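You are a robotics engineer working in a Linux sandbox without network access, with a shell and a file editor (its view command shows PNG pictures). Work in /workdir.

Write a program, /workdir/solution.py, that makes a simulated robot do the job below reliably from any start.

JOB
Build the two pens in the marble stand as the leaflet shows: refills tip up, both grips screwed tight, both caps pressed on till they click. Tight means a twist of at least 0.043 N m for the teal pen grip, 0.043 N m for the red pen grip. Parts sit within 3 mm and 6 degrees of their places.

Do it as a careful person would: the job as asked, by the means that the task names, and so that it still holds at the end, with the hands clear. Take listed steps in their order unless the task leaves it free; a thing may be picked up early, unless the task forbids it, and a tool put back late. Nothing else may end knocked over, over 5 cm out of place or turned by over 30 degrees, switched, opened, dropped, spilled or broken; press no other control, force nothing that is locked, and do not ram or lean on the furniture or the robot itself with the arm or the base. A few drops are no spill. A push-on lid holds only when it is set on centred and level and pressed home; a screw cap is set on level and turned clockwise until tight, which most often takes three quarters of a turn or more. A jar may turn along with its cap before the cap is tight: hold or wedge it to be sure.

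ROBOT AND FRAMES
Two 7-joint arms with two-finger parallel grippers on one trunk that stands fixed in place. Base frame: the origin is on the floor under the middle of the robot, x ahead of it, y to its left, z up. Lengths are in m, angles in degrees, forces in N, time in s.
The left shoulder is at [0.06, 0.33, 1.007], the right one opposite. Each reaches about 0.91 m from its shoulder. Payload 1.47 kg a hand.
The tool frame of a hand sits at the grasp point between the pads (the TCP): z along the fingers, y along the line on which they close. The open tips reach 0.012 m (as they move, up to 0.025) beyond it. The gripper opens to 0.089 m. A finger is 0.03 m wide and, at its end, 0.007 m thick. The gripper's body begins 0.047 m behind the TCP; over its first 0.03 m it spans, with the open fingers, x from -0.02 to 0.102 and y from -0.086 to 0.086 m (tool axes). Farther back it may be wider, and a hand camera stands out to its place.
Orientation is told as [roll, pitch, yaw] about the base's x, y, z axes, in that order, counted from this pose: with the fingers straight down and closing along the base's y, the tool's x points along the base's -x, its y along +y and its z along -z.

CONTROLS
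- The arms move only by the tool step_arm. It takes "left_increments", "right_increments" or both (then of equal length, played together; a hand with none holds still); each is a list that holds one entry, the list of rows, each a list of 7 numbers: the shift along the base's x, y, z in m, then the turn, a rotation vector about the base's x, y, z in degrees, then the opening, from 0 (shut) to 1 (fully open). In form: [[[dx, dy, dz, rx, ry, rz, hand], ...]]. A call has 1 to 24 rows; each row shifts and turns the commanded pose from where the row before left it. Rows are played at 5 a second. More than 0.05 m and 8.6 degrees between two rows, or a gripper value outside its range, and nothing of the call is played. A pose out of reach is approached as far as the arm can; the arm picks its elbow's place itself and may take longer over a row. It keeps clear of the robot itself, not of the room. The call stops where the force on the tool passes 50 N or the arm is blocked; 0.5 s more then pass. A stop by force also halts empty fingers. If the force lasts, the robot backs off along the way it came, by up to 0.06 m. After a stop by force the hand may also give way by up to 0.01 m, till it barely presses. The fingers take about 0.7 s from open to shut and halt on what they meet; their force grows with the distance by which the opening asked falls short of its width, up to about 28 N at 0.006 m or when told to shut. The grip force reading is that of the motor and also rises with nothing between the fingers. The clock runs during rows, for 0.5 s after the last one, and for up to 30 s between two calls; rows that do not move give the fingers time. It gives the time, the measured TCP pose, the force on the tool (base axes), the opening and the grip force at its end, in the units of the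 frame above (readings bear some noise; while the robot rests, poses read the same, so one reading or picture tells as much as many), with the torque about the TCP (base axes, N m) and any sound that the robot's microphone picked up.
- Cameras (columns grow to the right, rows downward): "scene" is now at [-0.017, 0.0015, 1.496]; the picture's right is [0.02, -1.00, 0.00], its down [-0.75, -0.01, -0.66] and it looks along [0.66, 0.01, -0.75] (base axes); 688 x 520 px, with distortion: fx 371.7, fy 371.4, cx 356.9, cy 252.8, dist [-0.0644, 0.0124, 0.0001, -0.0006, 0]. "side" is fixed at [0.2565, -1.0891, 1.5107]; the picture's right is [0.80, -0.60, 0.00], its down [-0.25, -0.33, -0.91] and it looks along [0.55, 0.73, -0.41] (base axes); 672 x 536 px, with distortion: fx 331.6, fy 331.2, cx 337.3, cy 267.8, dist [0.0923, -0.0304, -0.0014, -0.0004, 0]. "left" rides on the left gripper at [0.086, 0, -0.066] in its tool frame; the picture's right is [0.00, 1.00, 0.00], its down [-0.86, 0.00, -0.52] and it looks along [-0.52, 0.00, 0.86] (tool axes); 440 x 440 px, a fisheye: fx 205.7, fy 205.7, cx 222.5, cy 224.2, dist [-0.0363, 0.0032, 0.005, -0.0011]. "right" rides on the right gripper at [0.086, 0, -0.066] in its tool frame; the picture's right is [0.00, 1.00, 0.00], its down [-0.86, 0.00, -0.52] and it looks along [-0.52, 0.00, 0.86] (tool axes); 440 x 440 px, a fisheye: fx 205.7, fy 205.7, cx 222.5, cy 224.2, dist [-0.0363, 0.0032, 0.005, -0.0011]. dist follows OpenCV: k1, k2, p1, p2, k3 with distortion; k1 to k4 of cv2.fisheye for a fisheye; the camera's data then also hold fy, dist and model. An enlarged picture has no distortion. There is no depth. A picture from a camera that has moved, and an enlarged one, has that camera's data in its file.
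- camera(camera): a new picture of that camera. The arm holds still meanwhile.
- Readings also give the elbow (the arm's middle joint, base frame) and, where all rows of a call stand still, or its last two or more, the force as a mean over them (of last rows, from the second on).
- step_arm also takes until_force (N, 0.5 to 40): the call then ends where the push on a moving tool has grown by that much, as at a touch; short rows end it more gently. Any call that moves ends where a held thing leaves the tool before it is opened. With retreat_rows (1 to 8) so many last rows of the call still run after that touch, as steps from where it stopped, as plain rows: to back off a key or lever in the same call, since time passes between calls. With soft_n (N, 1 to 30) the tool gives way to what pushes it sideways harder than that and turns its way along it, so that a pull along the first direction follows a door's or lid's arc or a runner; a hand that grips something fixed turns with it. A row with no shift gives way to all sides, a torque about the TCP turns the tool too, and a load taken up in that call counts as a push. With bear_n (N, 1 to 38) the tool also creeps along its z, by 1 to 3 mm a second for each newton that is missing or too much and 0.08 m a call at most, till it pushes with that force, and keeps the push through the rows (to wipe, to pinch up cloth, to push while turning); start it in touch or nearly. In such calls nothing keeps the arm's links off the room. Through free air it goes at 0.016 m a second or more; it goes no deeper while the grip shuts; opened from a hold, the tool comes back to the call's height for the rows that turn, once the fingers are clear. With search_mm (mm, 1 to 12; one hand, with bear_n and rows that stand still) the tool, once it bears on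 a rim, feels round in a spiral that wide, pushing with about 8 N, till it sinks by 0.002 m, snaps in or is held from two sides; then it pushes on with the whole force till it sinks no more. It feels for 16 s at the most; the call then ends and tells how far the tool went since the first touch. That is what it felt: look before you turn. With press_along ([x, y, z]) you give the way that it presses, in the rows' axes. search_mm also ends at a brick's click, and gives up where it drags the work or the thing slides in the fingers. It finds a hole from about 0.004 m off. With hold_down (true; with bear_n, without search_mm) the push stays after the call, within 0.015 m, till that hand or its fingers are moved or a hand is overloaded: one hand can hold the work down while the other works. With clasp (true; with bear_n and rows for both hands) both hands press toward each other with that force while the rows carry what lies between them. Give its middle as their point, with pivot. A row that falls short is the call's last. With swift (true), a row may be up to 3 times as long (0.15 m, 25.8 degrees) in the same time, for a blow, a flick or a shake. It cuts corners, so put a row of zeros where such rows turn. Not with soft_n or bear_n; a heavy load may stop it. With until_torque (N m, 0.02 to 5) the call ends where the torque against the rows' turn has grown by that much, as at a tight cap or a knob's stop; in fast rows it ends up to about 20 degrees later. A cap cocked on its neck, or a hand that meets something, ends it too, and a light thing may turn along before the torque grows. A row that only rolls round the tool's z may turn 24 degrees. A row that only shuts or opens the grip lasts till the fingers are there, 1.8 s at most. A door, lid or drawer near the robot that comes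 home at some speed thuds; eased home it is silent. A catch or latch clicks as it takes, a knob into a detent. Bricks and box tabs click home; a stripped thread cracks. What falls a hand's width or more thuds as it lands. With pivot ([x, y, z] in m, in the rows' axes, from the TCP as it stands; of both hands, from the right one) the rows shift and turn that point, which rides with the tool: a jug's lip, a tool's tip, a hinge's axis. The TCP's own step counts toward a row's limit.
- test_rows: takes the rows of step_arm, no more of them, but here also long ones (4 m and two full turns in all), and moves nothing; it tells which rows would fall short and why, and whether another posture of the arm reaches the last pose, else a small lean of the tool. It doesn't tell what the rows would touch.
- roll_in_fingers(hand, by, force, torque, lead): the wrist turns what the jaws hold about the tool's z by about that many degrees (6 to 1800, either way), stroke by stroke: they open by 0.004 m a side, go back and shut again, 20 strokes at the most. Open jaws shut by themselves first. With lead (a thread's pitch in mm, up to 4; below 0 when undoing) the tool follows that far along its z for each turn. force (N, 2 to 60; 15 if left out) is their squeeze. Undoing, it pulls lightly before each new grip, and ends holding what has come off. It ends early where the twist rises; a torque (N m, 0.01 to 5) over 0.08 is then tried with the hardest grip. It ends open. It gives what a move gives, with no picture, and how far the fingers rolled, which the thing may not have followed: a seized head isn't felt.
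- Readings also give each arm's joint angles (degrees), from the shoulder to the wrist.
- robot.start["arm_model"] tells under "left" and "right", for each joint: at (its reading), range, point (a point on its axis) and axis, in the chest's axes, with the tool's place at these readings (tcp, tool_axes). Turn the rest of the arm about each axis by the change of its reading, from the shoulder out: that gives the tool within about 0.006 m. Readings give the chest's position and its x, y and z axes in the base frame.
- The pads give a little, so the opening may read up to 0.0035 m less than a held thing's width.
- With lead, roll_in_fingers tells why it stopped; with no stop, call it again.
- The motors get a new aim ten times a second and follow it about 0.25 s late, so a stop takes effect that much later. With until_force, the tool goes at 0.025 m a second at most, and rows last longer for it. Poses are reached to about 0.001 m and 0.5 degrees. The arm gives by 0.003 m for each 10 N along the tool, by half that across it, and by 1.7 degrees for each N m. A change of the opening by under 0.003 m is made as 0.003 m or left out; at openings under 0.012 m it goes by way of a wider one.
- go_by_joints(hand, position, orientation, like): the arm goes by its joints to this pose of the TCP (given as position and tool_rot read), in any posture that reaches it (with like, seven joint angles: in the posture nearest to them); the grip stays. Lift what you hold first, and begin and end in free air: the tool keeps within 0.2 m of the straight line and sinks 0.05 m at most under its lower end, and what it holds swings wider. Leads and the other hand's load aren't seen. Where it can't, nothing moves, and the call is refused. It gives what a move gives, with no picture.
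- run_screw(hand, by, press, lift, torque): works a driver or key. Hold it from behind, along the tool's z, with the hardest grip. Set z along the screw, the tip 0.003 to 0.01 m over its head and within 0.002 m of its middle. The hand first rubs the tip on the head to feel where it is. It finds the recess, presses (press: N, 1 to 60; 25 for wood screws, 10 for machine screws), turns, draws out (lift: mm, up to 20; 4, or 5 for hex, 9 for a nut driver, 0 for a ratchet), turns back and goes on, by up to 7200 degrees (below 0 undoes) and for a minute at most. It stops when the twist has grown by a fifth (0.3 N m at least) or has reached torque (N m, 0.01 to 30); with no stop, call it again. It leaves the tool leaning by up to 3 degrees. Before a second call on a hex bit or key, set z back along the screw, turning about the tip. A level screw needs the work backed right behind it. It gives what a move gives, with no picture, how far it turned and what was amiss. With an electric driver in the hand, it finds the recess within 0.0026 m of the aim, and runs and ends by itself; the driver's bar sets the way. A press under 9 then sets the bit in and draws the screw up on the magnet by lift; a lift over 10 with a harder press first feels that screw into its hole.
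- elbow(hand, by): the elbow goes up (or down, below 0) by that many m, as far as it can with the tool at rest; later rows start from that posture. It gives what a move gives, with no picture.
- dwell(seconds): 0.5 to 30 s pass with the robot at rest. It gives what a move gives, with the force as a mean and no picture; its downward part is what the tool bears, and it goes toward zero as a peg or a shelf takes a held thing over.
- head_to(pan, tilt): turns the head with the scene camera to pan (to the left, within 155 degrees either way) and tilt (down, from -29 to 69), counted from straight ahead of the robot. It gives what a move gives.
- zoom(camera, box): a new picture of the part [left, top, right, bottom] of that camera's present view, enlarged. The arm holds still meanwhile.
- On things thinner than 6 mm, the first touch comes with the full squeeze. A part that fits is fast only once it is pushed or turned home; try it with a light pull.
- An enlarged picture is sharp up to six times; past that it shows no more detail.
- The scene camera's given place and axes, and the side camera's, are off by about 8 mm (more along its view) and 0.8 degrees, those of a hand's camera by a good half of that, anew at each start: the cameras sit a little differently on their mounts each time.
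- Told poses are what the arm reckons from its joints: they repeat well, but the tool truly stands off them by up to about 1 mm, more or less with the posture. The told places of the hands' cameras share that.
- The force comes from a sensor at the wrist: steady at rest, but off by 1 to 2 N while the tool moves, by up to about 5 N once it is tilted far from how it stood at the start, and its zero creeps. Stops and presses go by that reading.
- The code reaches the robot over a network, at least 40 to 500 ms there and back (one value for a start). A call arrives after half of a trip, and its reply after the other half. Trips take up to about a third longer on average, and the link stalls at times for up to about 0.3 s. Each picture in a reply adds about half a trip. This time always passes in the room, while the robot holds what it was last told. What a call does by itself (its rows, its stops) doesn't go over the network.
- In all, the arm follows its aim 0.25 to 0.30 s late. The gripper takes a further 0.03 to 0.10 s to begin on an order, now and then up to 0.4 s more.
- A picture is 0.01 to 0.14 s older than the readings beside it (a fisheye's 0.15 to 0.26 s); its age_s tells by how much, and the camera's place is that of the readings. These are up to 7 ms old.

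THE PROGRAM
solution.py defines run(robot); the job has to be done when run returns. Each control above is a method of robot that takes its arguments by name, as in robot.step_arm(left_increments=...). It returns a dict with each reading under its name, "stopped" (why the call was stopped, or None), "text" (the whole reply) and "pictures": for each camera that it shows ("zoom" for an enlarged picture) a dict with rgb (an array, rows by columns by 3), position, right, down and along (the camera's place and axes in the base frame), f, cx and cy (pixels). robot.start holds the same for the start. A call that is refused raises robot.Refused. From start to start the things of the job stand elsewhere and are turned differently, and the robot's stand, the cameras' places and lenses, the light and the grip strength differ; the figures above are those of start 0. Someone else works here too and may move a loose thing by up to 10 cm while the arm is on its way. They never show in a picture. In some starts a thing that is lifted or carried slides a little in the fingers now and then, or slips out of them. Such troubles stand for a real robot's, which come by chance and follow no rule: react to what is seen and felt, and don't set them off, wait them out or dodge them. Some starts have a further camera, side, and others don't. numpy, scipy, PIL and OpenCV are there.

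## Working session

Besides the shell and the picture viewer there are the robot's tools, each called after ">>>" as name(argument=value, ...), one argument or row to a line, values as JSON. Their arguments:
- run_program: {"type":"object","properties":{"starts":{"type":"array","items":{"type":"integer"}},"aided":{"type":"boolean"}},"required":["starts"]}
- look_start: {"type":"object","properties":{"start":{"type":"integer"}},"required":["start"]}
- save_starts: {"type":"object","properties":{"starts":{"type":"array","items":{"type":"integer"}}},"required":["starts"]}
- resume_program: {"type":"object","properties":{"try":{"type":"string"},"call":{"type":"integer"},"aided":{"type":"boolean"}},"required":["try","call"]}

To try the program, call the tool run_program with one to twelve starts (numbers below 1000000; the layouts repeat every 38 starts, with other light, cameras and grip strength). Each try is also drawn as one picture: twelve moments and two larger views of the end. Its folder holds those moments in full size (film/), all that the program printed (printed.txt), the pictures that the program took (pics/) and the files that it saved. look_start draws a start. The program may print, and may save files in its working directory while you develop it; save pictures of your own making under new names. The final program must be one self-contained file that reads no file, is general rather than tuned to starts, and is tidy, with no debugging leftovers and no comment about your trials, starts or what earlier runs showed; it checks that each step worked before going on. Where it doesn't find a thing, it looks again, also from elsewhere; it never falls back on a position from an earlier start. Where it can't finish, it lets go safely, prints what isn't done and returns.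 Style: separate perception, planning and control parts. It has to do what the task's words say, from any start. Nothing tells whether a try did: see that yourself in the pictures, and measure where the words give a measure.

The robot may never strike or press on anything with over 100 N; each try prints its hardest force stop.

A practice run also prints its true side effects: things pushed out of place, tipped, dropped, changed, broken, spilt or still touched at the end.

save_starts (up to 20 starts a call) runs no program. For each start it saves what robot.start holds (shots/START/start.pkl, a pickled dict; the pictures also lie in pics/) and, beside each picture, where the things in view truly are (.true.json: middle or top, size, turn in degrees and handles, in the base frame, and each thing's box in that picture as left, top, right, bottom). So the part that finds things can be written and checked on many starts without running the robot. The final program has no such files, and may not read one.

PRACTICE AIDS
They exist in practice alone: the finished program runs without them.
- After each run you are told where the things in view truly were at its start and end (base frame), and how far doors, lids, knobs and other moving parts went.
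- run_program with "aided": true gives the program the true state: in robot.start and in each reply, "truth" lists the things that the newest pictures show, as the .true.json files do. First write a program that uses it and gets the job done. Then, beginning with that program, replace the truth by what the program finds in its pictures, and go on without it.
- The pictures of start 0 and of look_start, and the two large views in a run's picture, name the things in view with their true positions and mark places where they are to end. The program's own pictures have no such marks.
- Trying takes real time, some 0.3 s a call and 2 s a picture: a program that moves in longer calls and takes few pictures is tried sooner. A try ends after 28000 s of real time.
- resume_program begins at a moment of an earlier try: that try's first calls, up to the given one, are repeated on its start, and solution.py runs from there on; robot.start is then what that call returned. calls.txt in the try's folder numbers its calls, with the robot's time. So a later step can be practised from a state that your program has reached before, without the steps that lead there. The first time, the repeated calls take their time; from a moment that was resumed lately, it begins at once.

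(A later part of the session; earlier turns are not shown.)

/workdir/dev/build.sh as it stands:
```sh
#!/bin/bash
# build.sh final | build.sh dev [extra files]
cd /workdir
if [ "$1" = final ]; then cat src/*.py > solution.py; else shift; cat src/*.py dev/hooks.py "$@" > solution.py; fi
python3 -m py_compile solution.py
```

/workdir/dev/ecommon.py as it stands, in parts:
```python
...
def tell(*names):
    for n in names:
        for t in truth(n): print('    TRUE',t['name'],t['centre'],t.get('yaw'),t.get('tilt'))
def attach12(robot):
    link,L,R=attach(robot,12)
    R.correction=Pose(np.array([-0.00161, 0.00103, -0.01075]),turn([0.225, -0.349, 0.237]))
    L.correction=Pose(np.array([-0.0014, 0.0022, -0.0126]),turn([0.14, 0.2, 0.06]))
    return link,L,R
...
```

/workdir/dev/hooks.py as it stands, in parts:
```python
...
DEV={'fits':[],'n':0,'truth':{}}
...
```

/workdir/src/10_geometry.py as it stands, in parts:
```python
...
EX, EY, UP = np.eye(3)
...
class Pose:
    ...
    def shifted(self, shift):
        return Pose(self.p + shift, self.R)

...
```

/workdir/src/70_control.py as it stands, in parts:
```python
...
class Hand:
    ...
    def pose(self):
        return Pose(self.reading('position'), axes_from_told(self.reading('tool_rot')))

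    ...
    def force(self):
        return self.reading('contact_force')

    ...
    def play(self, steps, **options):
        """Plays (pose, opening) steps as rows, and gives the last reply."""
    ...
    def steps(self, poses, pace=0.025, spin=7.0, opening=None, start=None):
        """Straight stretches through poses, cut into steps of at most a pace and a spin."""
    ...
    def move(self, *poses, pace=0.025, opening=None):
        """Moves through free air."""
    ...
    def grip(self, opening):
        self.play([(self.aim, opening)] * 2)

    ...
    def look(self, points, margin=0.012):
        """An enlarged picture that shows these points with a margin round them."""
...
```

```bash
cd /workdir && d=$(ls -d runs/* | tail -1); echo $d; cut -c1-170 $d/printed.txt | head -12; tail -1 $d/calls.txt
```

```text
runs/020_start12
shut [617.7  80.9 894. ] aim-pose [-0.3 -0.  -0.1] F [ 1.1 -0.3  0.9] T [0.05 0.17 0.01] op 0.0189 28.0 q [  6.8  17.8  16.5 120.2 -22.9  13.7  22.4]
    TRUE teal pen cap [0.62, 0.08, 0.872] 138.0 0
    TRUE teal pen cap [0.621, 0.08, 0.872] 168.0 0
 [618.2  79.7 893.8] aim-pose [-1.  -0.6  0.1] F [ 1.  -0.3  0.2] T [0.03 0.15 0.07] op 0.0189 27.9 q [ 27.8  19.   -0.7 113.3 -38.3  28.4  68.6]
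   call 5 step_arm {} [0.6183, 0.0787, 0.8936] F [0.9, 0.0, 2.4] T [0.05, 0.13, 0.05] op 0.0189 28.2 {}
    TRUE teal pen cap [0.621, 0.079, 0.872] 168.0 0
   call 6 step_arm {} [0.6182, 0.0787, 0.8936] F [0.9, 0.0, 2.6] T [0.05, 0.14, 0.06] op 0.0189 27.7 {}
    TRUE teal pen cap [0.621, 0.079, 0.872] 168.0 0
   call 7 step_arm {} [0.6183, 0.0787, 0.8935] F [0.8, 0.1, 3.9] T [0.07, 0.14, 0.06] op 0.0189 27.4 {}
    TRUE teal pen cap [0.621, 0.079, 0.872] 168.0 0
   call 8 step_arm {} [0.6185, 0.0787, 0.8935] F [0.6, 0.4, 5.2] T [0.07, 0.16, 0.05] op 0.0189 27.6 {}
    TRUE teal pen cap [0.621, 0.079, 0.871] 168.0 0
499 739.8 s zoom
```

```bash
cd /workdir && cat > dev/e13.py <<'E'
def run(robot):
    link,L,R=attach12(robot); h=L; h.asked=0
    DEV['verbose']=1
    for k in range(8):
        r=h.play(h.steps([h.aim.shifted(-UP*0.012)],0.001),until_force=5); tell('teal pen cap'); print(r['text'][:0],(h.aim.p-h.pose.p).round(4))
        if h.force[2]>38: break
    print(r['text'])
    h.move(h.pose.shifted(UP*0.0)); 
    h.grip(0.036); tell('teal pen cap','teal pen barrel')
    v=h.look([[.62,.08,.87]],0.025)
E
dev/build.sh dev dev/ecommon.py dev/e13.py
```

```text
(no output)
```

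>>> resume_program(
  try="020_start12",
  call=481,
  aided=true,
)

```text
start 12: the program ran to its end; ended at 737 s after 11 calls; force stops 0; side effects: none; picture: runs/021_start12/film.png
truly, at the start (base frame, m): teal pen barrel middle [0.552, 0.181, 0.794], turned -96.0 degrees; brass ring middle [0.594, -0.081, 0.744], turned -162.0 degrees; pen refill middle [0.503, 0.239, 0.809], turned -96.0 degrees; red pen barrel middle [0.558, 0.233, 0.794], turned -96.0 degrees; brass ring middle [0.416, 0.007, 0.744], turned -46.0 degrees; pen refill middle [0.497, 0.187, 0.809], turned -96.0 degrees; teal pen grip middle [0.448, 0.245, 0.78], turned -96.0 degrees; teal pen cap middle [0.532, 0.09, 0.748], turned -57.0 degrees; red pen grip middle [0.443, 0.193, 0.78], turned -96.0 degrees; red pen cap middle [0.534, -0.205, 0.76], turned 62.0 degrees; marble pen stand middle [0.62, 0.035, 0.76], turned -90.0 degrees; peg board middle [0.577, -0.172, 0.752], turned -90.0 degrees; diamond border block middle [0.66, 0.46, 0.752], turned 89.0 degrees; leaflet middle [0.496, 0.73, 0.873], turned 90.0 degrees; barrel rack middle [0.5, 0.213, 0.754], turned -96.0 degrees; letter w block middle [0.729, 0.462, 0.752], turned 87.0 degrees
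truly, at the end (base frame, m): teal pen barrel middle [0.62, 0.08, 0.796], turned -90.0 degrees; brass ring middle [0.62, -0.01, 0.84], turned -133.0 degrees; red pen barrel middle [0.62, -0.01, 0.796], turned -90.0 degrees; brass ring middle [0.619, 0.08, 0.84], turned -32.0 degrees; pen refill middle [0.62, -0.011, 0.816], turned -122.0 degrees; teal pen grip middle [0.62, 0.08, 0.856], turned -83.0 degrees; teal pen cap middle [0.62, 0.081, 0.872], turned 166.0 degrees; red pen grip middle [0.442, 0.193, 0.78], turned -96.0 degrees; red pen cap middle [0.534, -0.205, 0.76], turned 62.0 degrees; marble pen stand middle [0.62, 0.035, 0.76], turned -90.0 degrees; leaflet middle [0.793, 0.002, 0.873], turned -92.0 degrees; barrel rack middle [0.499, 0.213, 0.754], turned -96.0 degrees; peg board middle [0.577, -0.172, 0.752], turned -90.0 degrees; letter w block middle [0.729, 0.384, 0.752], turned 86.0 degrees; letter m block middle [0.802, 0.384, 0.752], turned 87.0 degrees; diamond border block middle [0.66, 0.46, 0.752], turned 89.0 degrees
02  0.001   0.    ]
   call 5 step_arm {'until_force': 5} [0.6183, 0.0787, 0.8938] F [1.1, -0.1, 1.5] T [0.03, 0.17, 0.06] op 0.0189 27.8 {'stopped': 'stopped in row 6 (left hand): the force on the tool changed by as much as was asked; the c'}
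    TRUE teal pen cap [0.621, 0.079, 0.872] 168.0 0
 [-0.0002  0.001   0.    ]
   call 6 step_arm {'until_force': 5} [0.6184, 0.0787, 0.8938] F [1.1, -0.2, 1.6] T [0.06, 0.18, 0.06] op 0.0189 28.2 {'stopped': 'stopped in row 6 (left hand): the force on the tool changed by as much as was asked; the c'}
    TRUE teal pen cap [0.621, 0.079, 0.872] 168.0 0
 [-0.0003  0.001   0.    ]
   call 7 step_arm {'until_force': 5} [0.6184, 0.0787, 0.8938] F [1.0, -0.1, 1.7] T [0.04, 0.17, 0.06] op 0.0189 27.9 {'stopped': 'stopped in row 7 (left hand): the force on the tool changed by as much as was asked; the c'}
    TRUE teal pen cap [0.621, 0.079, 0.872] 168.0 1
 [-0.0003  0.001   0.    ]
   call 8 step_arm {'until_force': 5} [0.6183, 0.0787, 0.8938] F [1.1, 0.0, 1.6] T [0.05, 0.16, 0.06] op 0.0189 27.8 {'stopped': 'stopped in row 7 (left hand): the force on the tool changed by as much as was asked; the c'}
    TRUE teal pen cap [0.621, 0.079, 0.872] 168.0 0
 [-0.0002  0.001   0.    ]
clock: 734.2
left_position: [0.6183, 0.0787, 0.8938]
left_tool_rot: [0.7, 30.1, -169.4]
left_contact_force: [1.1, 0.0, 1.6]
left_torque: [0.05, 0.16, 0.06]
left_opening: 0.0189
left_finger_force: 27.8
left_joint angles: [28.0, 19.0, -0.9, 113.4, -38.5, 28.0, 68.9]
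left_elbow: [0.1889, 0.2629, 1.267]
right_position: [0.4202, -0.3799, 1.0302]
right_tool_rot: [-0.1, 20.0, -179.9]
right_contact_force: [0.1, -0.5, -0.1]
right_torque: [0.08, 0.01, 0.0]
right_opening: 0.0602
right_finger_force: 0.0
right_joint angles: [-5.1, -38.5, -3.8, 146.5, 0.8, 52.1, -9.0]
right_elbow: [-0.081, -0.3211, 1.2689]
left joints allow a turn about the tool's z of: [250.0, -170.0]
chest position: [-0.0, 0.0001, 1.0069]
chest axes: [[1.0, 0.0, 0.0], [0.0, 1.0, 0.0], [0.0, 0.0, 1.0]]
head pan, tilt: [4.1, 52.8]
stopped in row 7 (left hand): the force on the tool changed by as much as was asked; the commanded pose now lies on the row's line, as far along as the tool got
   call 9 step_arm {} [0.6184, 0.0786, 0.8939] F [1.1, 0.0, 1.3] T [0.03, 0.17, 0.05] op 0.0189 28.0 {}
   call 10 step_arm {} [0.6182, 0.0779, 0.8933] F [1.1, -0.2, 0.2] T [0.02, 0.15, 0.05] op 0.0355 0.0 {}
    TRUE teal pen cap [0.62, 0.081, 0.872] 166.0 0
    TRUE teal pen barrel [0.62, 0.08, 0.796] -90.0 0
```

```bash
cd /workdir && d=$(ls -d runs/* | tail -1); echo $d; cut -c1-270 $d/printed.txt | head -26; tail -1 $d/calls.txt
```

```text
runs/021_start12
   call 1 step_arm {'until_force': 5} [0.6184, 0.0787, 0.8938] F [1.0, 0.1, 1.1] T [0.01, 0.17, 0.05] op 0.0189 27.6 {'stopped': 'stopped in row 6 (left hand): the force on the tool changed by as much as was asked; the c'}
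    TRUE teal pen cap [0.621, 0.079, 0.872] 168.0 0
 [-0.0003  0.001   0.    ]
   call 2 step_arm {'until_force': 5} [0.6185, 0.0787, 0.8938] F [0.8, 0.0, 1.5] T [0.02, 0.16, 0.05] op 0.0189 28.6 {'stopped': 'stopped in row 7 (left hand): the force on the tool changed by as much as was asked; the c'}
    TRUE teal pen cap [0.621, 0.079, 0.872] 168.0 0
 [-0.0004  0.001   0.    ]
   call 3 step_arm {'until_force': 5} [0.6186, 0.0789, 0.8938] F [0.8, -0.2, 1.2] T [0.03, 0.14, 0.07] op 0.0189 28.4 {'stopped': 'stopped in row 7 (left hand): the force on the tool changed by as much as was asked; the c'}
    TRUE teal pen cap [0.621, 0.079, 0.872] 168.0 0
 [-0.0005  0.0008  0.    ]
   call 4 step_arm {'until_force': 5} [0.6183, 0.0787, 0.8938] F [0.9, -0.1, 1.5] T [0.04, 0.16, 0.06] op 0.0189 27.8 {'stopped': 'stopped in row 7 (left hand): the force on the tool changed by as much as was asked; the c'}
    TRUE teal pen cap [0.621, 0.079, 0.872] 168.0 1
 [-0.0002  0.001   0.    ]
   call 5 step_arm {'until_force': 5} [0.6183, 0.0787, 0.8938] F [1.1, -0.1, 1.5] T [0.03, 0.17, 0.06] op 0.0189 27.8 {'stopped': 'stopped in row 6 (left hand): the force on the tool changed by as much as was asked; the c'}
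    TRUE teal pen cap [0.621, 0.079, 0.872] 168.0 0
 [-0.0002  0.001   0.    ]
   call 6 step_arm {'until_force': 5} [0.6184, 0.0787, 0.8938] F [1.1, -0.2, 1.6] T [0.06, 0.18, 0.06] op 0.0189 28.2 {'stopped': 'stopped in row 6 (left hand): the force on the tool changed by as much as was asked; the c'}
    TRUE teal pen cap [0.621, 0.079, 0.872] 168.0 0
 [-0.0003  0.001   0.    ]
   call 7 step_arm {'until_force': 5} [0.6184, 0.0787, 0.8938] F [1.0, -0.1, 1.7] T [0.04, 0.17, 0.06] op 0.0189 27.9 {'stopped': 'stopped in row 7 (left hand): the force on the tool changed by as much as was asked; the c'}
    TRUE teal pen cap [0.621, 0.079, 0.872] 168.0 1
 [-0.0003  0.001   0.    ]
   call 8 step_arm {'until_force': 5} [0.6183, 0.0787, 0.8938] F [1.1, 0.0, 1.6] T [0.05, 0.16, 0.06] op 0.0189 27.8 {'stopped': 'stopped in row 7 (left hand): the force on the tool changed by as much as was asked; the c'}
    TRUE teal pen cap [0.621, 0.079, 0.872] 168.0 0
 [-0.0002  0.001   0.    ]
clock: 734.2
left_position: [0.6183, 0.0787, 0.8938]
492 736.7 s zoom
```

```bash
cd /workdir; ls -la . src dev runs; cat dev/build.sh
```

```text
.:
total 84
drwxr-xr-x  9 agent agent  4096 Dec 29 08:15 .
drwxr-xr-x 22 root  root   4096 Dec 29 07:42 ..
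drwxr-xr-x  2 agent agent  4096 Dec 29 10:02 __pycache__
drwxr-xr-x  2 agent agent  4096 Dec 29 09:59 dev
drwxr-xr-x  2 agent agent  4096 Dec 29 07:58 pics
drwxr-xr-x 21 agent agent  4096 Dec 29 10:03 runs
drwxr-xr-x 42 agent agent  4096 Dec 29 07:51 shots
-rw-r--r--  1 agent agent 37255 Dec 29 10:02 solution.py
drwxr-xr-x  2 agent agent  4096 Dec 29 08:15 src
drwxr-xr-x  3 agent agent  4096 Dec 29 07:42 start0
-rw-r--r--  1 agent agent   338 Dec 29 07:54 truthlib.py

dev:
total 120
drwxr-xr-x 2 agent agent 4096 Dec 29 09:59 .
drwxr-xr-x 9 agent agent 4096 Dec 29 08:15 ..
-rw-r--r-- 1 agent agent 2131 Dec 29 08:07 a1.py
-rw-r--r-- 1 agent agent 1133 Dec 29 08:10 a2.py
-rw-r--r-- 1 agent agent 1817 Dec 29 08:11 a3.py
-rw-r--r-- 1 agent agent  841 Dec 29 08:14 a4.py
-rw-r--r-- 1 agent agent  559 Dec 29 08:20 a5.py
-rw-r--r-- 1 agent agent  559 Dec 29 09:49 a6.py
-rwxr-xr-x 1 agent agent  219 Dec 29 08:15 build.sh
-rw-r--r-- 1 agent agent 1352 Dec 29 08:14 devlib.py
-rw-r--r-- 1 agent agent 2054 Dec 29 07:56 e1.py
-rw-r--r-- 1 agent agent 2278 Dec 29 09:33 e10.py
-rw-r--r-- 1 agent agent 1187 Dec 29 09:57 e11.py
-rw-r--r-- 1 agent agent  822 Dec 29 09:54 e12.py
-rw-r--r-- 1 agent agent  435 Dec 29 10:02 e13.py
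-rw-r--r-- 1 agent agent 1892 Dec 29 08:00 e2.py
-rw-r--r-- 1 agent agent 1059 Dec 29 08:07 e3.py
-rw-r--r-- 1 agent agent 2419 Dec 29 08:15 e4.py
-rw-r--r-- 1 agent agent 2363 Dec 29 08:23 e5.py
-rw-r--r-- 1 agent agent 2329 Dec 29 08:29 e6.py
-rw-r--r-- 1 agent agent 2555 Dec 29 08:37 e7.py
-rw-r--r-- 1 agent agent 2337 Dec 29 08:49 e8.py
-rw-r--r-- 1 agent agent  868 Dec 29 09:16 e9.py
-rw-r--r-- 1 agent agent 3129 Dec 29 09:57 ecommon.py
-rw-r--r-- 1 agent agent 2259 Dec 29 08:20 hooks.py
-rw-r--r-- 1 agent agent  733 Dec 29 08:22 lay.py
-rw-r--r-- 1 agent agent  620 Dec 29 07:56 mont.py
-rw-r--r-- 1 agent agent 4482 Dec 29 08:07 xbase.py
-rw-r--r-- 1 agent agent 1307 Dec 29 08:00 xkin.py

runs:
total 84
drwxr-xr-x 21 agent agent 4096 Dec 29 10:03 .
drwxr-xr-x  9 agent agent 4096 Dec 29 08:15 ..
drwxr-xr-x  4 agent agent 4096 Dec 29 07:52 003_start4
drwxr-xr-x  4 agent agent 4096 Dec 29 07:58 004_start12
drwxr-xr-x  4 agent agent 4096 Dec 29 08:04 005_start12
drwxr-xr-x  4 agent agent 4096 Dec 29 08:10 006_start30
drwxr-xr-x  4 agent agent 4096 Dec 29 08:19 007_start12
drwxr-xr-x  4 agent agent 4096 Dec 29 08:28 008_start12
drwxr-xr-x  4 agent agent 4096 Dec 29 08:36 009_start12
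drwxr-xr-x  4 agent agent 4096 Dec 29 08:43 010_start12
drwxr-xr-x  4 agent agent 4096 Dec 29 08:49 011_start12
drwxr-xr-x  4 agent agent 4096 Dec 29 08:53 012_start12
drwxr-xr-x  3 agent agent 4096 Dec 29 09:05 013_start12
drwxr-xr-x  3 agent agent 4096 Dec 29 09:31 014_start12
drwxr-xr-x  4 agent agent 4096 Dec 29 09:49 015_start12
drwxr-xr-x  4 agent agent 4096 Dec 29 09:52 016_start12
drwxr-xr-x  4 agent agent 4096 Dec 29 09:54 017_start12
drwxr-xr-x  3 agent agent 4096 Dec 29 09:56 018_start12
drwxr-xr-x  4 agent agent 4096 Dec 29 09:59 019_start12
drwxr-xr-x  4 agent agent 4096 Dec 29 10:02 020_start12
drwxr-xr-x  4 agent agent 4096 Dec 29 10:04 021_start12

src:
total 48
drwxr-xr-x 2 agent agent  4096 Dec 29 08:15 .
drwxr-xr-x 9 agent agent  4096 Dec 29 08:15 ..
-rw-r--r-- 1 agent agent   516 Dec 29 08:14 00_head.py
-rw-r--r-- 1 agent agent  3246 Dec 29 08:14 10_geometry.py
-rw-r--r-- 1 agent agent  6854 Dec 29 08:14 20_shapes.py
-rw-r--r-- 1 agent agent 11346 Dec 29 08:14 30_vision.py
-rw-r--r-- 1 agent agent  3104 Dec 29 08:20 50_kinematics.py
-rw-r--r-- 1 agent agent  6366 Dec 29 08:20 70_control.py
#!/bin/bash
# build.sh final | build.sh dev [extra files]
cd /workdir
if [ "$1" = final ]; then cat src/*.py > solution.py; else shift; cat src/*.py dev/hooks.py "$@" > solution.py; fi
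python3 -m py_compile solution.py
```

```bash
cd /workdir; cat src/00_head.py src/10_geometry.py src/20_shapes.py
```

```text
"""Builds two rollerball pens in the marble stand, following the leaflet.

Barrels, rings, refills, grips and caps are found with the hand cameras, which calibrate
themselves on the stand's sockets. The file runs from geometry through perception, planning
and control to the job itself. Lengths are in m and angles in degrees.
"""
import itertools
from dataclasses import dataclass, field, replace

import cv2
import numpy as np
from scipy.optimize import least_squares
from scipy.spatial.transform import Rotation


# ======================================================================================
# Geometry
# ======================================================================================

EX, EY, UP = np.eye(3)
SIDES = ('left', 'right')
COLOURS = ('teal', 'red')


class Trouble(Exception):
    """A step did not work out."""


def unit(v):
    v = np.asarray(v, float)
    return v / np.maximum(np.linalg.norm(v, axis=-1, keepdims=True), 1e-12)


def turn(vector):
    """The rotation matrix (or matrices) of a rotation vector in degrees."""
    return Rotation.from_rotvec(np.asarray(vector, float), degrees=True).as_matrix()


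def turn_vector(matrix):
    return Rotation.from_matrix(matrix).as_rotvec(degrees=True)


def wrap(angle, period=360.0):
    return (angle + period / 2) % period - period / 2


def heading(v):
    return float(np.degrees(np.arctan2(v[1], v[0])))


def level(angle):
    """The level unit vector with this heading."""
    return np.array([np.cos(np.radians(angle)), np.sin(np.radians(angle)), 0.0])


def angle_between(a, b):
    return float(np.degrees(np.arccos(np.clip(unit(a) @ unit(b), -1, 1))))


def swing(a, b):
    """The smallest rotation that takes direction a to direction b."""
    return turn(unit(np.cross(a, b)) * angle_between(a, b))


def apart(a, b):
    """The level distance between two points."""
    return float(np.hypot(a[0] - b[0], a[1] - b[1]))


@dataclass(frozen=True)
class Pose:
    p: np.ndarray
    R: np.ndarray = field(default_factory=lambda: np.eye(3))

    def __matmul__(self, other):
        return Pose(self.p + self.R @ other.p, self.R @ other.R)

    def __call__(self, points):
        return np.asarray(points, float) @ self.R.T + self.p

    @property
    def inverse(self):
        return Pose(-self.R.T @ self.p, self.R.T)

    @property
    def axis(self):
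        return self.R[:, 2]

    @property
    def yaw(self):
        return heading(self.R[:, 0])

    def at(self, height):
        """The point so far along the z axis."""
        return self.p + height * self.axis

    def shifted(self, shift):
        return Pose(self.p + shift, self.R)

    def turned(self, rotation, about):
        return Pose(about + rotation @ (self.p - about), rotation @ self.R)

    def toward(self, other, share):
        rotation = turn(share * turn_vector(other.R @ self.R.T))
        return Pose(self.p + share * (other.p - self.p), rotation @ self.R)

    def gap(self, other):
        """Distance and angle to another pose."""
        return (float(np.linalg.norm(other.p - self.p)),
                float(np.linalg.norm(turn_vector(other.R @ self.R.T))))


def upright(point, yaw=0.0):
    return Pose(np.array(point, float), turn(UP * yaw))


def tool_axes(azimuth, tilt):
    """Tool axes with the fingers leaning from straight down toward a heading, the camera on
    the upper side and the closing line level."""
    return turn(UP * azimuth) @ turn(-EY * tilt) @ np.diag([1.0, -1.0, -1.0])


TOLD_ZERO = np.diag([-1.0, 1.0, -1.0])


def axes_from_told(angles):
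    return Rotation.from_euler('xyz', angles, degrees=True).as_matrix() @ TOLD_ZERO


def told_from_axes(axes):
    return Rotation.from_matrix(axes @ TOLD_ZERO.T).as_euler('xyz', degrees=True).tolist()


# ======================================================================================
# Shapes of the parts and of the gripper
# ======================================================================================

@dataclass(frozen=True)
class Band:
    """A slice of a part along its axis: a cone or tube, round or hexagonal."""
    z0: float
    z1: float
    r0: float
    r1: float
    bore: float = 0.0
    hexagonal: bool = False

    def contains(self, points):
        x, y, z = np.moveaxis(points, -1, 0)
        radius = np.hypot(x, y)
        outward = np.maximum(abs(y), 0.5 * abs(y) + 0.866 * abs(x)) if self.hexagonal else radius
        limit = self.r0 + (self.r1 - self.r0) * (z - self.z0) / (self.z1 - self.z0)
        return (z > self.z0) & (z < self.z1) & (outward < limit - 1e-4) & (radius >= self.bore)


@dataclass(frozen=True)
class Shape:
    """A part in its own frame: origin at the foot, z along the axis, hexagon corners on x."""
    bands: tuple
    circles: tuple = ()     # (radius, height) of round edges that show in a picture
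    flanks: tuple = ()      # bands whose outline shows in a picture
    lines: tuple = ()       # (start, end) of straight edges that show in a picture

    @property
    def length(self):
        return max(band.z1 for band in self.bands)

    @property
    def radius(self):
        return max(max(b.r0, b.r1) * (1.155 if b.hexagonal else 1) for b in self.bands)

    def contains(self, points):
        return np.any([band.contains(points) for band in self.bands], axis=0)

    def edges(self, eye, spacing=0.0006):
        """Points and tangents of the edges, as seen from an eye in the part's frame."""
        points, tangents = [], []
        for radius, height in self.circles:
            a = np.linspace(0, 2 * np.pi, max(24, int(2 * np.pi * radius / spacing)), False)
            points.append(np.c_[radius * np.cos(a), radius * np.sin(a), np.full(len(a), height)])
            tangents.append(np.c_[-np.sin(a), np.cos(a), 0 * a])
        lines = list(self.lines)
        for band in self.flanks:
            slope = (band.r1 - band.r0) / (band.z1 - band.z0)
            cosine = (band.r0 + slope * (eye[2] - band.z0)) / max(np.hypot(*eye[:2]), 1e-9)
            if abs(cosine) < 1:
                for sign in (-1, 1):
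                    out = level(heading(eye) + sign * np.degrees(np.arccos(cosine)))
                    lines.append((band.r0 * out + band.z0 * UP, band.r1 * out + band.z1 * UP))
        for start, end in lines:
            start, end = np.array(start), np.array(end)
            seen_length = np.linalg.norm(np.cross(end - start, unit(eye - (start + end) / 2)))
            count = int(np.clip(seen_length / spacing, 3, 40))
            points.append(start + np.outer((np.arange(count) + 0.5) / count, end - start))
            tangents.append(np.tile(unit(end - start), (count, 1)))
        return np.vstack(points), np.vstack(tangents)

    def skin(self, spacing=0.004):
        """Points spread over the outside."""
        points = []
        for band in self.bands:
            for share in np.linspace(0, 1, 2 + int((band.z1 - band.z0) / spacing)):
                radius = (band.r0 + share * (band.r1 - band.r0)) * (1.155 if band.hexagonal else 1)
                height = band.z0 + share * (band.z1 - band.z0)
                points += [radius * level(a) + height * UP for a in range(0, 360, 60)]
        return np.array(points)


def hexagon(apothem, height):
    corners = [apothem / 0.866 * level(60 * k) + height * UP for k in range(7)]
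    return tuple(zip(corners[:-1], corners[1:]))


def rectangle(half_x, half_y, height):
    corners = [np.array([sx * half_x, sy * half_y, height])
               for sx, sy in ((1, 1), (-1, 1), (-1, -1), (1, -1), (1, 1))]
    return tuple(zip(corners[:-1], corners[1:]))


SHOULDER = 0.088            # height of a barrel's shoulder, on which the ring rests
HEX_BODY = Band(0, SHOULDER, 0.0085, 0.0085, hexagonal=True)
NECK = Band(SHOULDER, 0.096, 0.0067, 0.0067, 0.0053)
BARREL = Shape((HEX_BODY, NECK), ((0.0052, 0.096),), (),
               hexagon(0.0085, SHOULDER) + hexagon(0.0085, 0)
               + tuple((a, a + SHOULDER * UP) for a, _ in hexagon(0.0085, 0)))
BARREL_TOP = Shape(BARREL.bands, ((0.0052, 0.096),), (), hexagon(0.0085, SHOULDER))

RING = Shape((Band(0, 0.008, 0.0093, 0.0093, 0.0075),), ((0.0093, 0.008), (0.0074, 0.008)))

REFILL_BANDS = (Band(0, 0.103, 0.003, 0.003), Band(0.103, 0.107, 0.003, 0.0012),
                Band(0.107, 0.123, 0.0012, 0.0012), Band(0.123, 0.126, 0.0012, 0.0005))
REFILL = Shape(REFILL_BANDS, ((0.003, 0.0),), REFILL_BANDS)

GRIP_BANDS = (Band(0, 0.007, 0.005, 0.005), Band(0.007, 0.0085, 0.0081, 0.0081),
              Band(0.0085, 0.028, 0.0058, 0.0058), Band(0.028, 0.038, 0.0058, 0.003))
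GRIP = Shape(GRIP_BANDS, ((0.0081, 0.008), (0.0058, 0.028), (0.003, 0.038), (0.0016, 0.038)),
             GRIP_BANDS[2:])

CAP_BANDS = (Band(0, 0.046, 0.0085, 0.0085), Band(0.046, 0.048, 0.0085, 0.006))
CAP = Shape(CAP_BANDS, ((0.0085, 0.0), (0.0085, 0.0435)), CAP_BANDS[:1])

SOCKET = Shape((Band(-0.001, 0, 0.015, 0.015, 0.015),), ((0.015, 0.0),), (), hexagon(0.0088, 0))

FULL_OPENING = 0.089
CAMERA_MOUNT = Pose(np.array([0.086, 0, -0.066]),
                    np.array([[0, 1, 0], [-0.8562, 0, -0.5167], [-0.5167, 0, 0.8562]]).T)


def tip_reach(opening):
    """How far the finger tips stand beyond the TCP; the linkage swings them as they open."""
    return np.sqrt(0.055 ** 2 - (opening / 2 - 0.009) ** 2) - 0.030


def gripper_boxes(opening):
    """The hand as boxes (low corner, high corner) in the tool frame, mirrored in y."""
    pad, tip = opening / 2, tip_reach(opening)
    knuckle = 0.062 + 0.27 * opening
    return np.array([
        [(-0.016, pad, tip - 0.010), (0.016, pad + 0.007, tip)],
        [(-0.016, pad, tip - 0.042), (0.016, pad + 0.013, tip - 0.010)],
        [(-0.014, pad + 0.002, -0.047), (0.014, pad + 0.022, tip - 0.042)],
        [(-0.014, pad + 0.002, -0.050), (0.014, knuckle - 0.012, tip - 0.052)],
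        [(-0.014, 0.030, -0.085), (0.014, knuckle, tip - 0.062)],
        [(-0.020, 0, -0.062), (0.030, 0.052, -0.047)],
        [(-0.026, 0, -0.085), (0.034, 0.052, -0.062)],
        [(-0.038, 0, -0.160), (0.038, 0.052, -0.085)],
        [(-0.056, 0, -0.127), (-0.030, 0.019, -0.083)],
        [(0.030, 0, -0.130), (0.080, 0.010, -0.070)],
        [(0.068, 0, -0.098), (0.110, 0.020, -0.058)],
        [(-0.050, 0, -0.300), (0.050, 0.050, -0.160)]])


def box_distance(points, boxes):
    """Distance of tool-frame points from the nearest of the mirrored boxes."""
    points = np.array(points, float)
    points[..., 1] = abs(points[..., 1])
    beyond = np.maximum(boxes[:, 0] - points[..., None, :], points[..., None, :] - boxes[:, 1])
    return np.linalg.norm(np.maximum(beyond, 0), axis=-1).min(axis=-1)
```

```bash
cd /workdir; cat src/30_vision.py
```

```text
# ======================================================================================
# Perception: pictures and the fitting of shapes to their edges
# ======================================================================================

def sample(image, pixels):
    """Bilinear samples of an image at pixels of any leading shape; zero outside."""
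    flat = np.asarray(pixels, np.float32).reshape(-1, 2)
    padded = np.zeros((-(-len(flat) // 1024) * 1024, 2), np.float32)
    padded[:len(flat)] = flat
    values = cv2.remap(image, padded.reshape(-1, 1024, 2), None, cv2.INTER_LINEAR)
    return values.reshape(len(padded), -1)[:len(flat)].reshape(*np.shape(pixels)[:-1], -1)


class View:
    """An undistorted picture from a hand camera, with the camera's and the tool's poses."""

    def __init__(self, picture, camera, tool, opening):
        self.rgb = picture['rgb'].astype(np.float32)
        self.f = picture['f']
        self.centre = np.array([picture['cx'], picture['cy']])
        self.camera, self.tool, self.opening = camera, tool, opening
        self._slopes = {}

    def project(self, points):
        local = (points - self.camera.p) @ self.camera.R
        return self.centre + self.f * local[..., :2] / np.maximum(local[..., 2:], 1e-3)

    def rays(self, pixels):
        plane = (np.asarray(pixels, float) - self.centre) / self.f
        return unit(np.concatenate([plane, np.ones_like(plane[..., :1])], -1) @ self.camera.R.T)

    def at_height(self, pixels, height):
        rays = self.rays(pixels)
        return self.camera.p + rays * (height - self.camera.p[2]) / rays[..., 2:]

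    def pixel_size(self, point):
        return float((point - self.camera.p) @ self.camera.axis / self.f)

    def slopes(self, blur):
        """Colour gradients along columns and rows, scaled so that a step reads as its height."""
        if blur not in self._slopes:
            smooth = cv2.GaussianBlur(np.sqrt(self.rgb + 4), (0, 0), blur)
            gain = 2.5 * np.hypot(blur, 1.0) / 8
            self._slopes[blur] = [gain * cv2.Sobel(smooth, cv2.CV_32F, *d) for d in ((1, 0), (0, 1))]
        return self._slopes[blur]

    def contrast(self, pixels, normals, blur):
        """Colour steps across and along the edges that have these normals."""
        gx, gy = (sample(slope, pixels) for slope in self.slopes(blur))
        nx, ny = normals[..., :1], normals[..., 1:]
        return (np.linalg.norm(gx * nx + gy * ny, axis=-1), np.linalg.norm(gy * nx - gx * ny, axis=-1))

    def normals(self, points, tangents):
        along = unit(self.project(points + 1e-4 * tangents) - self.project(points))
        return along[..., ::-1] * [1, -1]

    def shows(self, points, solids=()):
        """Which points lie in the picture, hidden neither by the hand nor by (shape, pose)s."""
        pixels = self.project(points)
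        seen = np.all((pixels > 3) & (pixels < np.array(self.rgb.shape[1::-1]) - 4), axis=-1)
        steps = np.r_[np.arange(0.0006, 0.02, 0.0006), np.arange(0.02, 0.13, 0.002)]
        rays = points[:, None] + steps[:, None] * unit(self.camera.p - points)[:, None]
        for shape, pose in solids:
            seen &= ~shape.contains(pose.inverse(rays)).any(axis=1)
        near = self.camera.p + np.arange(0.04, 0.17, 0.003)[:, None] * unit(points - self.camera.p)[:, None]
        before = np.linalg.norm(near - self.camera.p, axis=-1) < np.linalg.norm(
            points - self.camera.p, axis=-1)[:, None] + 0.001
        blocked = box_distance(self.tool.inverse(near), gripper_boxes(self.opening)[:7]) < 0.0008
        return seen & ~(blocked & before).any(axis=1)

    def colour_at(self, points):
        return np.median(sample(self.rgb, self.project(points)), axis=0)


@dataclass(frozen=True)
class Freedom:
    """A way in which a pose is uncertain: a shift along, or a turn about, a direction."""
    direction: np.ndarray
    span: float             # how far to search, to both sides; zero leaves it to the refinement
    sigma: float            # the expected error
    pivot: np.ndarray = None


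def shifts(span, sigma=None, directions=(EX, EY)):
    return [Freedom(d, span, sigma or max(span, 0.001)) for d in directions]


def leans(pivot, sigma, span=0.0):
    return [Freedom(d, span, sigma, pivot) for d in (EX, EY)]


def displace(points, freedoms, amounts):
    """Points moved by rows of amounts, one for each freedom: turns first, then shifts."""
    amounts = np.atleast_2d(amounts)
    moved = np.broadcast_to(points, (len(amounts),) + points.shape)
    for freedom, amount in zip(freedoms, amounts.T):
        if freedom.pivot is not None and amount.any():
            rotations = turn(np.outer(amount, freedom.direction))
            moved = freedom.pivot + (moved - freedom.pivot) @ rotations.transpose(0, 2, 1)
    for freedom, amount in zip(freedoms, amounts.T):
        if freedom.pivot is None:
            moved = moved + np.outer(amount, freedom.direction)[:, None]
    return moved


def displaced_pose(pose, freedoms, amounts):
    frame = displace(pose(np.vstack([np.zeros(3), np.eye(3)])), freedoms, amounts)[0]
    return Pose(frame[0], (frame[1:] - frame[0]).T)


@dataclass
class Fit:
    pose: Pose
    quality: float          # the share of the expected edges that were found
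    matches: list           # for each view: (view, points in the shape's frame, pixels, normals)


def visible_edges(view, shape, pose, solids):
    points, tangents = shape.edges(pose.inverse(view.camera.p))
    points, tangents = pose(points), tangents @ pose.R.T
    seen = view.shows(points, [(shape, pose), *solids])
    return points[seen], view.normals(points[seen], tangents[seen])


def search_pose(views, shape, guess, freedoms, solids):
    """The best pose on a grid over the freedoms' spans, and the grid's pitch in pixels."""
    edges = [visible_edges(view, shape, guess, solids) for view in views]
    if min(len(points) for points, _ in edges) < 12:
        return guess, 3.0
    edges = [(points[::1 + len(points) // 160], normals[::1 + len(points) // 160]) for points, normals in edges]
    points = edges[0][0]
    moves = [np.linalg.norm(views[0].project(displace(points, [f], [f.span])[0])
                            - views[0].project(points), axis=1).max() for f in freedoms]
    pitch = 2.0
    while np.prod([2 * np.ceil(move / pitch) + 1 for move in moves]) > 12000:
        pitch += 0.5
    axes = [np.linspace(-f.span, f.span, int(2 * np.ceil(move / pitch) + 1)) for f, move in zip(freedoms, moves)]
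    grid = np.array(list(itertools.product(*axes)))
    scores = np.zeros(len(grid))
    for view, (points, normals) in zip(views, edges):
        for first in range(0, len(grid), 2000):
            chunk = slice(first, first + 2000)
            across, along = view.contrast(view.project(displace(points, freedoms, grid[chunk])),
                                          normals, max(1.5, 0.5 * pitch))
            scores[chunk] += (np.maximum(across - 1.5 * along, 0) / (across + 1.0)).mean(axis=1)
    scores -= 0.01 * ((grid / [f.sigma for f in freedoms]) ** 2).sum(axis=1)
    return displaced_pose(guess, freedoms, grid[np.argmax(scores)]), pitch


def match_edges(view, points, normals, reach):
    """For each edge point the pixel of a clear step within reach, and whether there is one."""
    offsets = np.arange(-reach - 1, reach + 1.01, 0.5)
    pixels = view.project(points)
    across, along = view.contrast(pixels[:, None] + offsets[:, None] * normals[:, None], normals[:, None], 1.0)
    middle = across[:, 1:-1]
    peaks = (middle >= across[:, :-2]) & (middle > across[:, 2:]) & (middle > 1.5 * along[:, 1:-1]) & (middle > 0.45)
    merit = peaks * np.sqrt(middle) * np.exp(-0.5 * (offsets[1:-1] / reach) ** 2)
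    best, rows = merit.argmax(axis=1), np.arange(len(points))
    before, peak, after = (across[rows, best + k] for k in range(3))
    refined = offsets[best + 1] + 0.25 * (before - after) / np.minimum(before - 2 * peak + after, -1e-6)
    found = merit[rows, best] > 0
    return pixels + np.where(found, refined, 0)[:, None] * normals, found


def fit_shape(views, shape, guess, freedoms, solids=()):
    """Fits a shape's edges to the views: a grid search, then a robust refinement."""
    pose, pitch = search_pose(views, shape, guess, freedoms, solids)
    sigmas = np.array([f.sigma for f in freedoms])
    fit = Fit(pose, 0.0, [])
    for reach in (pitch + 3, pitch + 1, 2.5, 2.0):
        matches, expected = [], 0
        for view in views:
            points, normals = visible_edges(view, shape, pose, solids)
            expected += len(points)
            if len(points):
                pixels, found = match_edges(view, points, normals, reach)
                matches.append((view, points[found], pixels[found], normals[found]))
        if sum(len(match[1]) for match in matches) < 12:
            return Fit(pose, 0.0, [])
        shift = pose.p - guess.p
        here = [f if f.pivot is None else replace(f, pivot=pose(guess.inverse(f.pivot))) for f in freedoms]
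        so_far = np.array([f.direction @ (shift if f.pivot is None else turn_vector(pose.R @ guess.R.T))
                           for f in freedoms])

        def misses(x):
            return np.concatenate([((view.project(displace(points, here, x * sigmas)[0]) - pixels) * normals).sum(axis=1)
                                   for view, points, pixels, normals in matches])

        def residuals(x):
            miss = misses(x)
            return np.r_[miss / (1 + miss ** 2) ** 0.25, 3 * (x + so_far / sigmas)]

        x = least_squares(residuals, np.zeros(len(freedoms)), max_nfev=12).x
        local = [(view, pose.inverse(points), pixels, normals) for view, points, pixels, normals in matches]
        pose = displaced_pose(pose, here, x * sigmas)
        fit = Fit(pose, float((abs(misses(x)) < 1.5).sum() / max(expected, 40)), local)
    return fit


def calibrate_camera(fits):
    """Solves for the camera's offset on its mount from views of fixed things.

    fits holds one list of Fits for each thing, all made with the same, uncorrected mount.
    Gives the correction in the camera's frame, the things' places and the scatter in pixels."""
    def unpack(x):
        places = [np.r_[x[7 + 2 * k:9 + 2 * k], x[6]] * 0.001 + start for k, start in enumerate(starts)]
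        return Pose(x[:3] * 0.001, turn(x[3:6])), places

    def residuals(x):
        correction, places = unpack(x)
        rows = []
        for place, thing in zip(places, fits):
            for fit in thing:
                view, points, pixels, normals = fit.matches[0]
                local = (view.camera @ correction).inverse(Pose(place, fit.pose.R)(points))
                miss = ((view.centre + view.f * local[:, :2] / local[:, 2:] - pixels) * normals).sum(axis=1)
                common = normals @ np.linalg.lstsq(normals, miss, rcond=None)[0]
                rows.append((miss - common + 0.12 * common) / np.sqrt(len(miss)) / 0.15)
        return np.concatenate(rows + [x[:3] / 8, x[3:6] / 0.6])

    height = np.mean([fit.pose.p[2] for thing in fits for fit in thing])
    starts = [np.r_[np.mean([fit.pose.p[:2] for fit in thing], axis=0), height] for thing in fits]
    solution = least_squares(residuals, np.zeros(7 + 2 * len(fits)))
    return (*unpack(solution.x), float(np.sqrt(2 * solution.cost / sum(map(len, fits)))))
```

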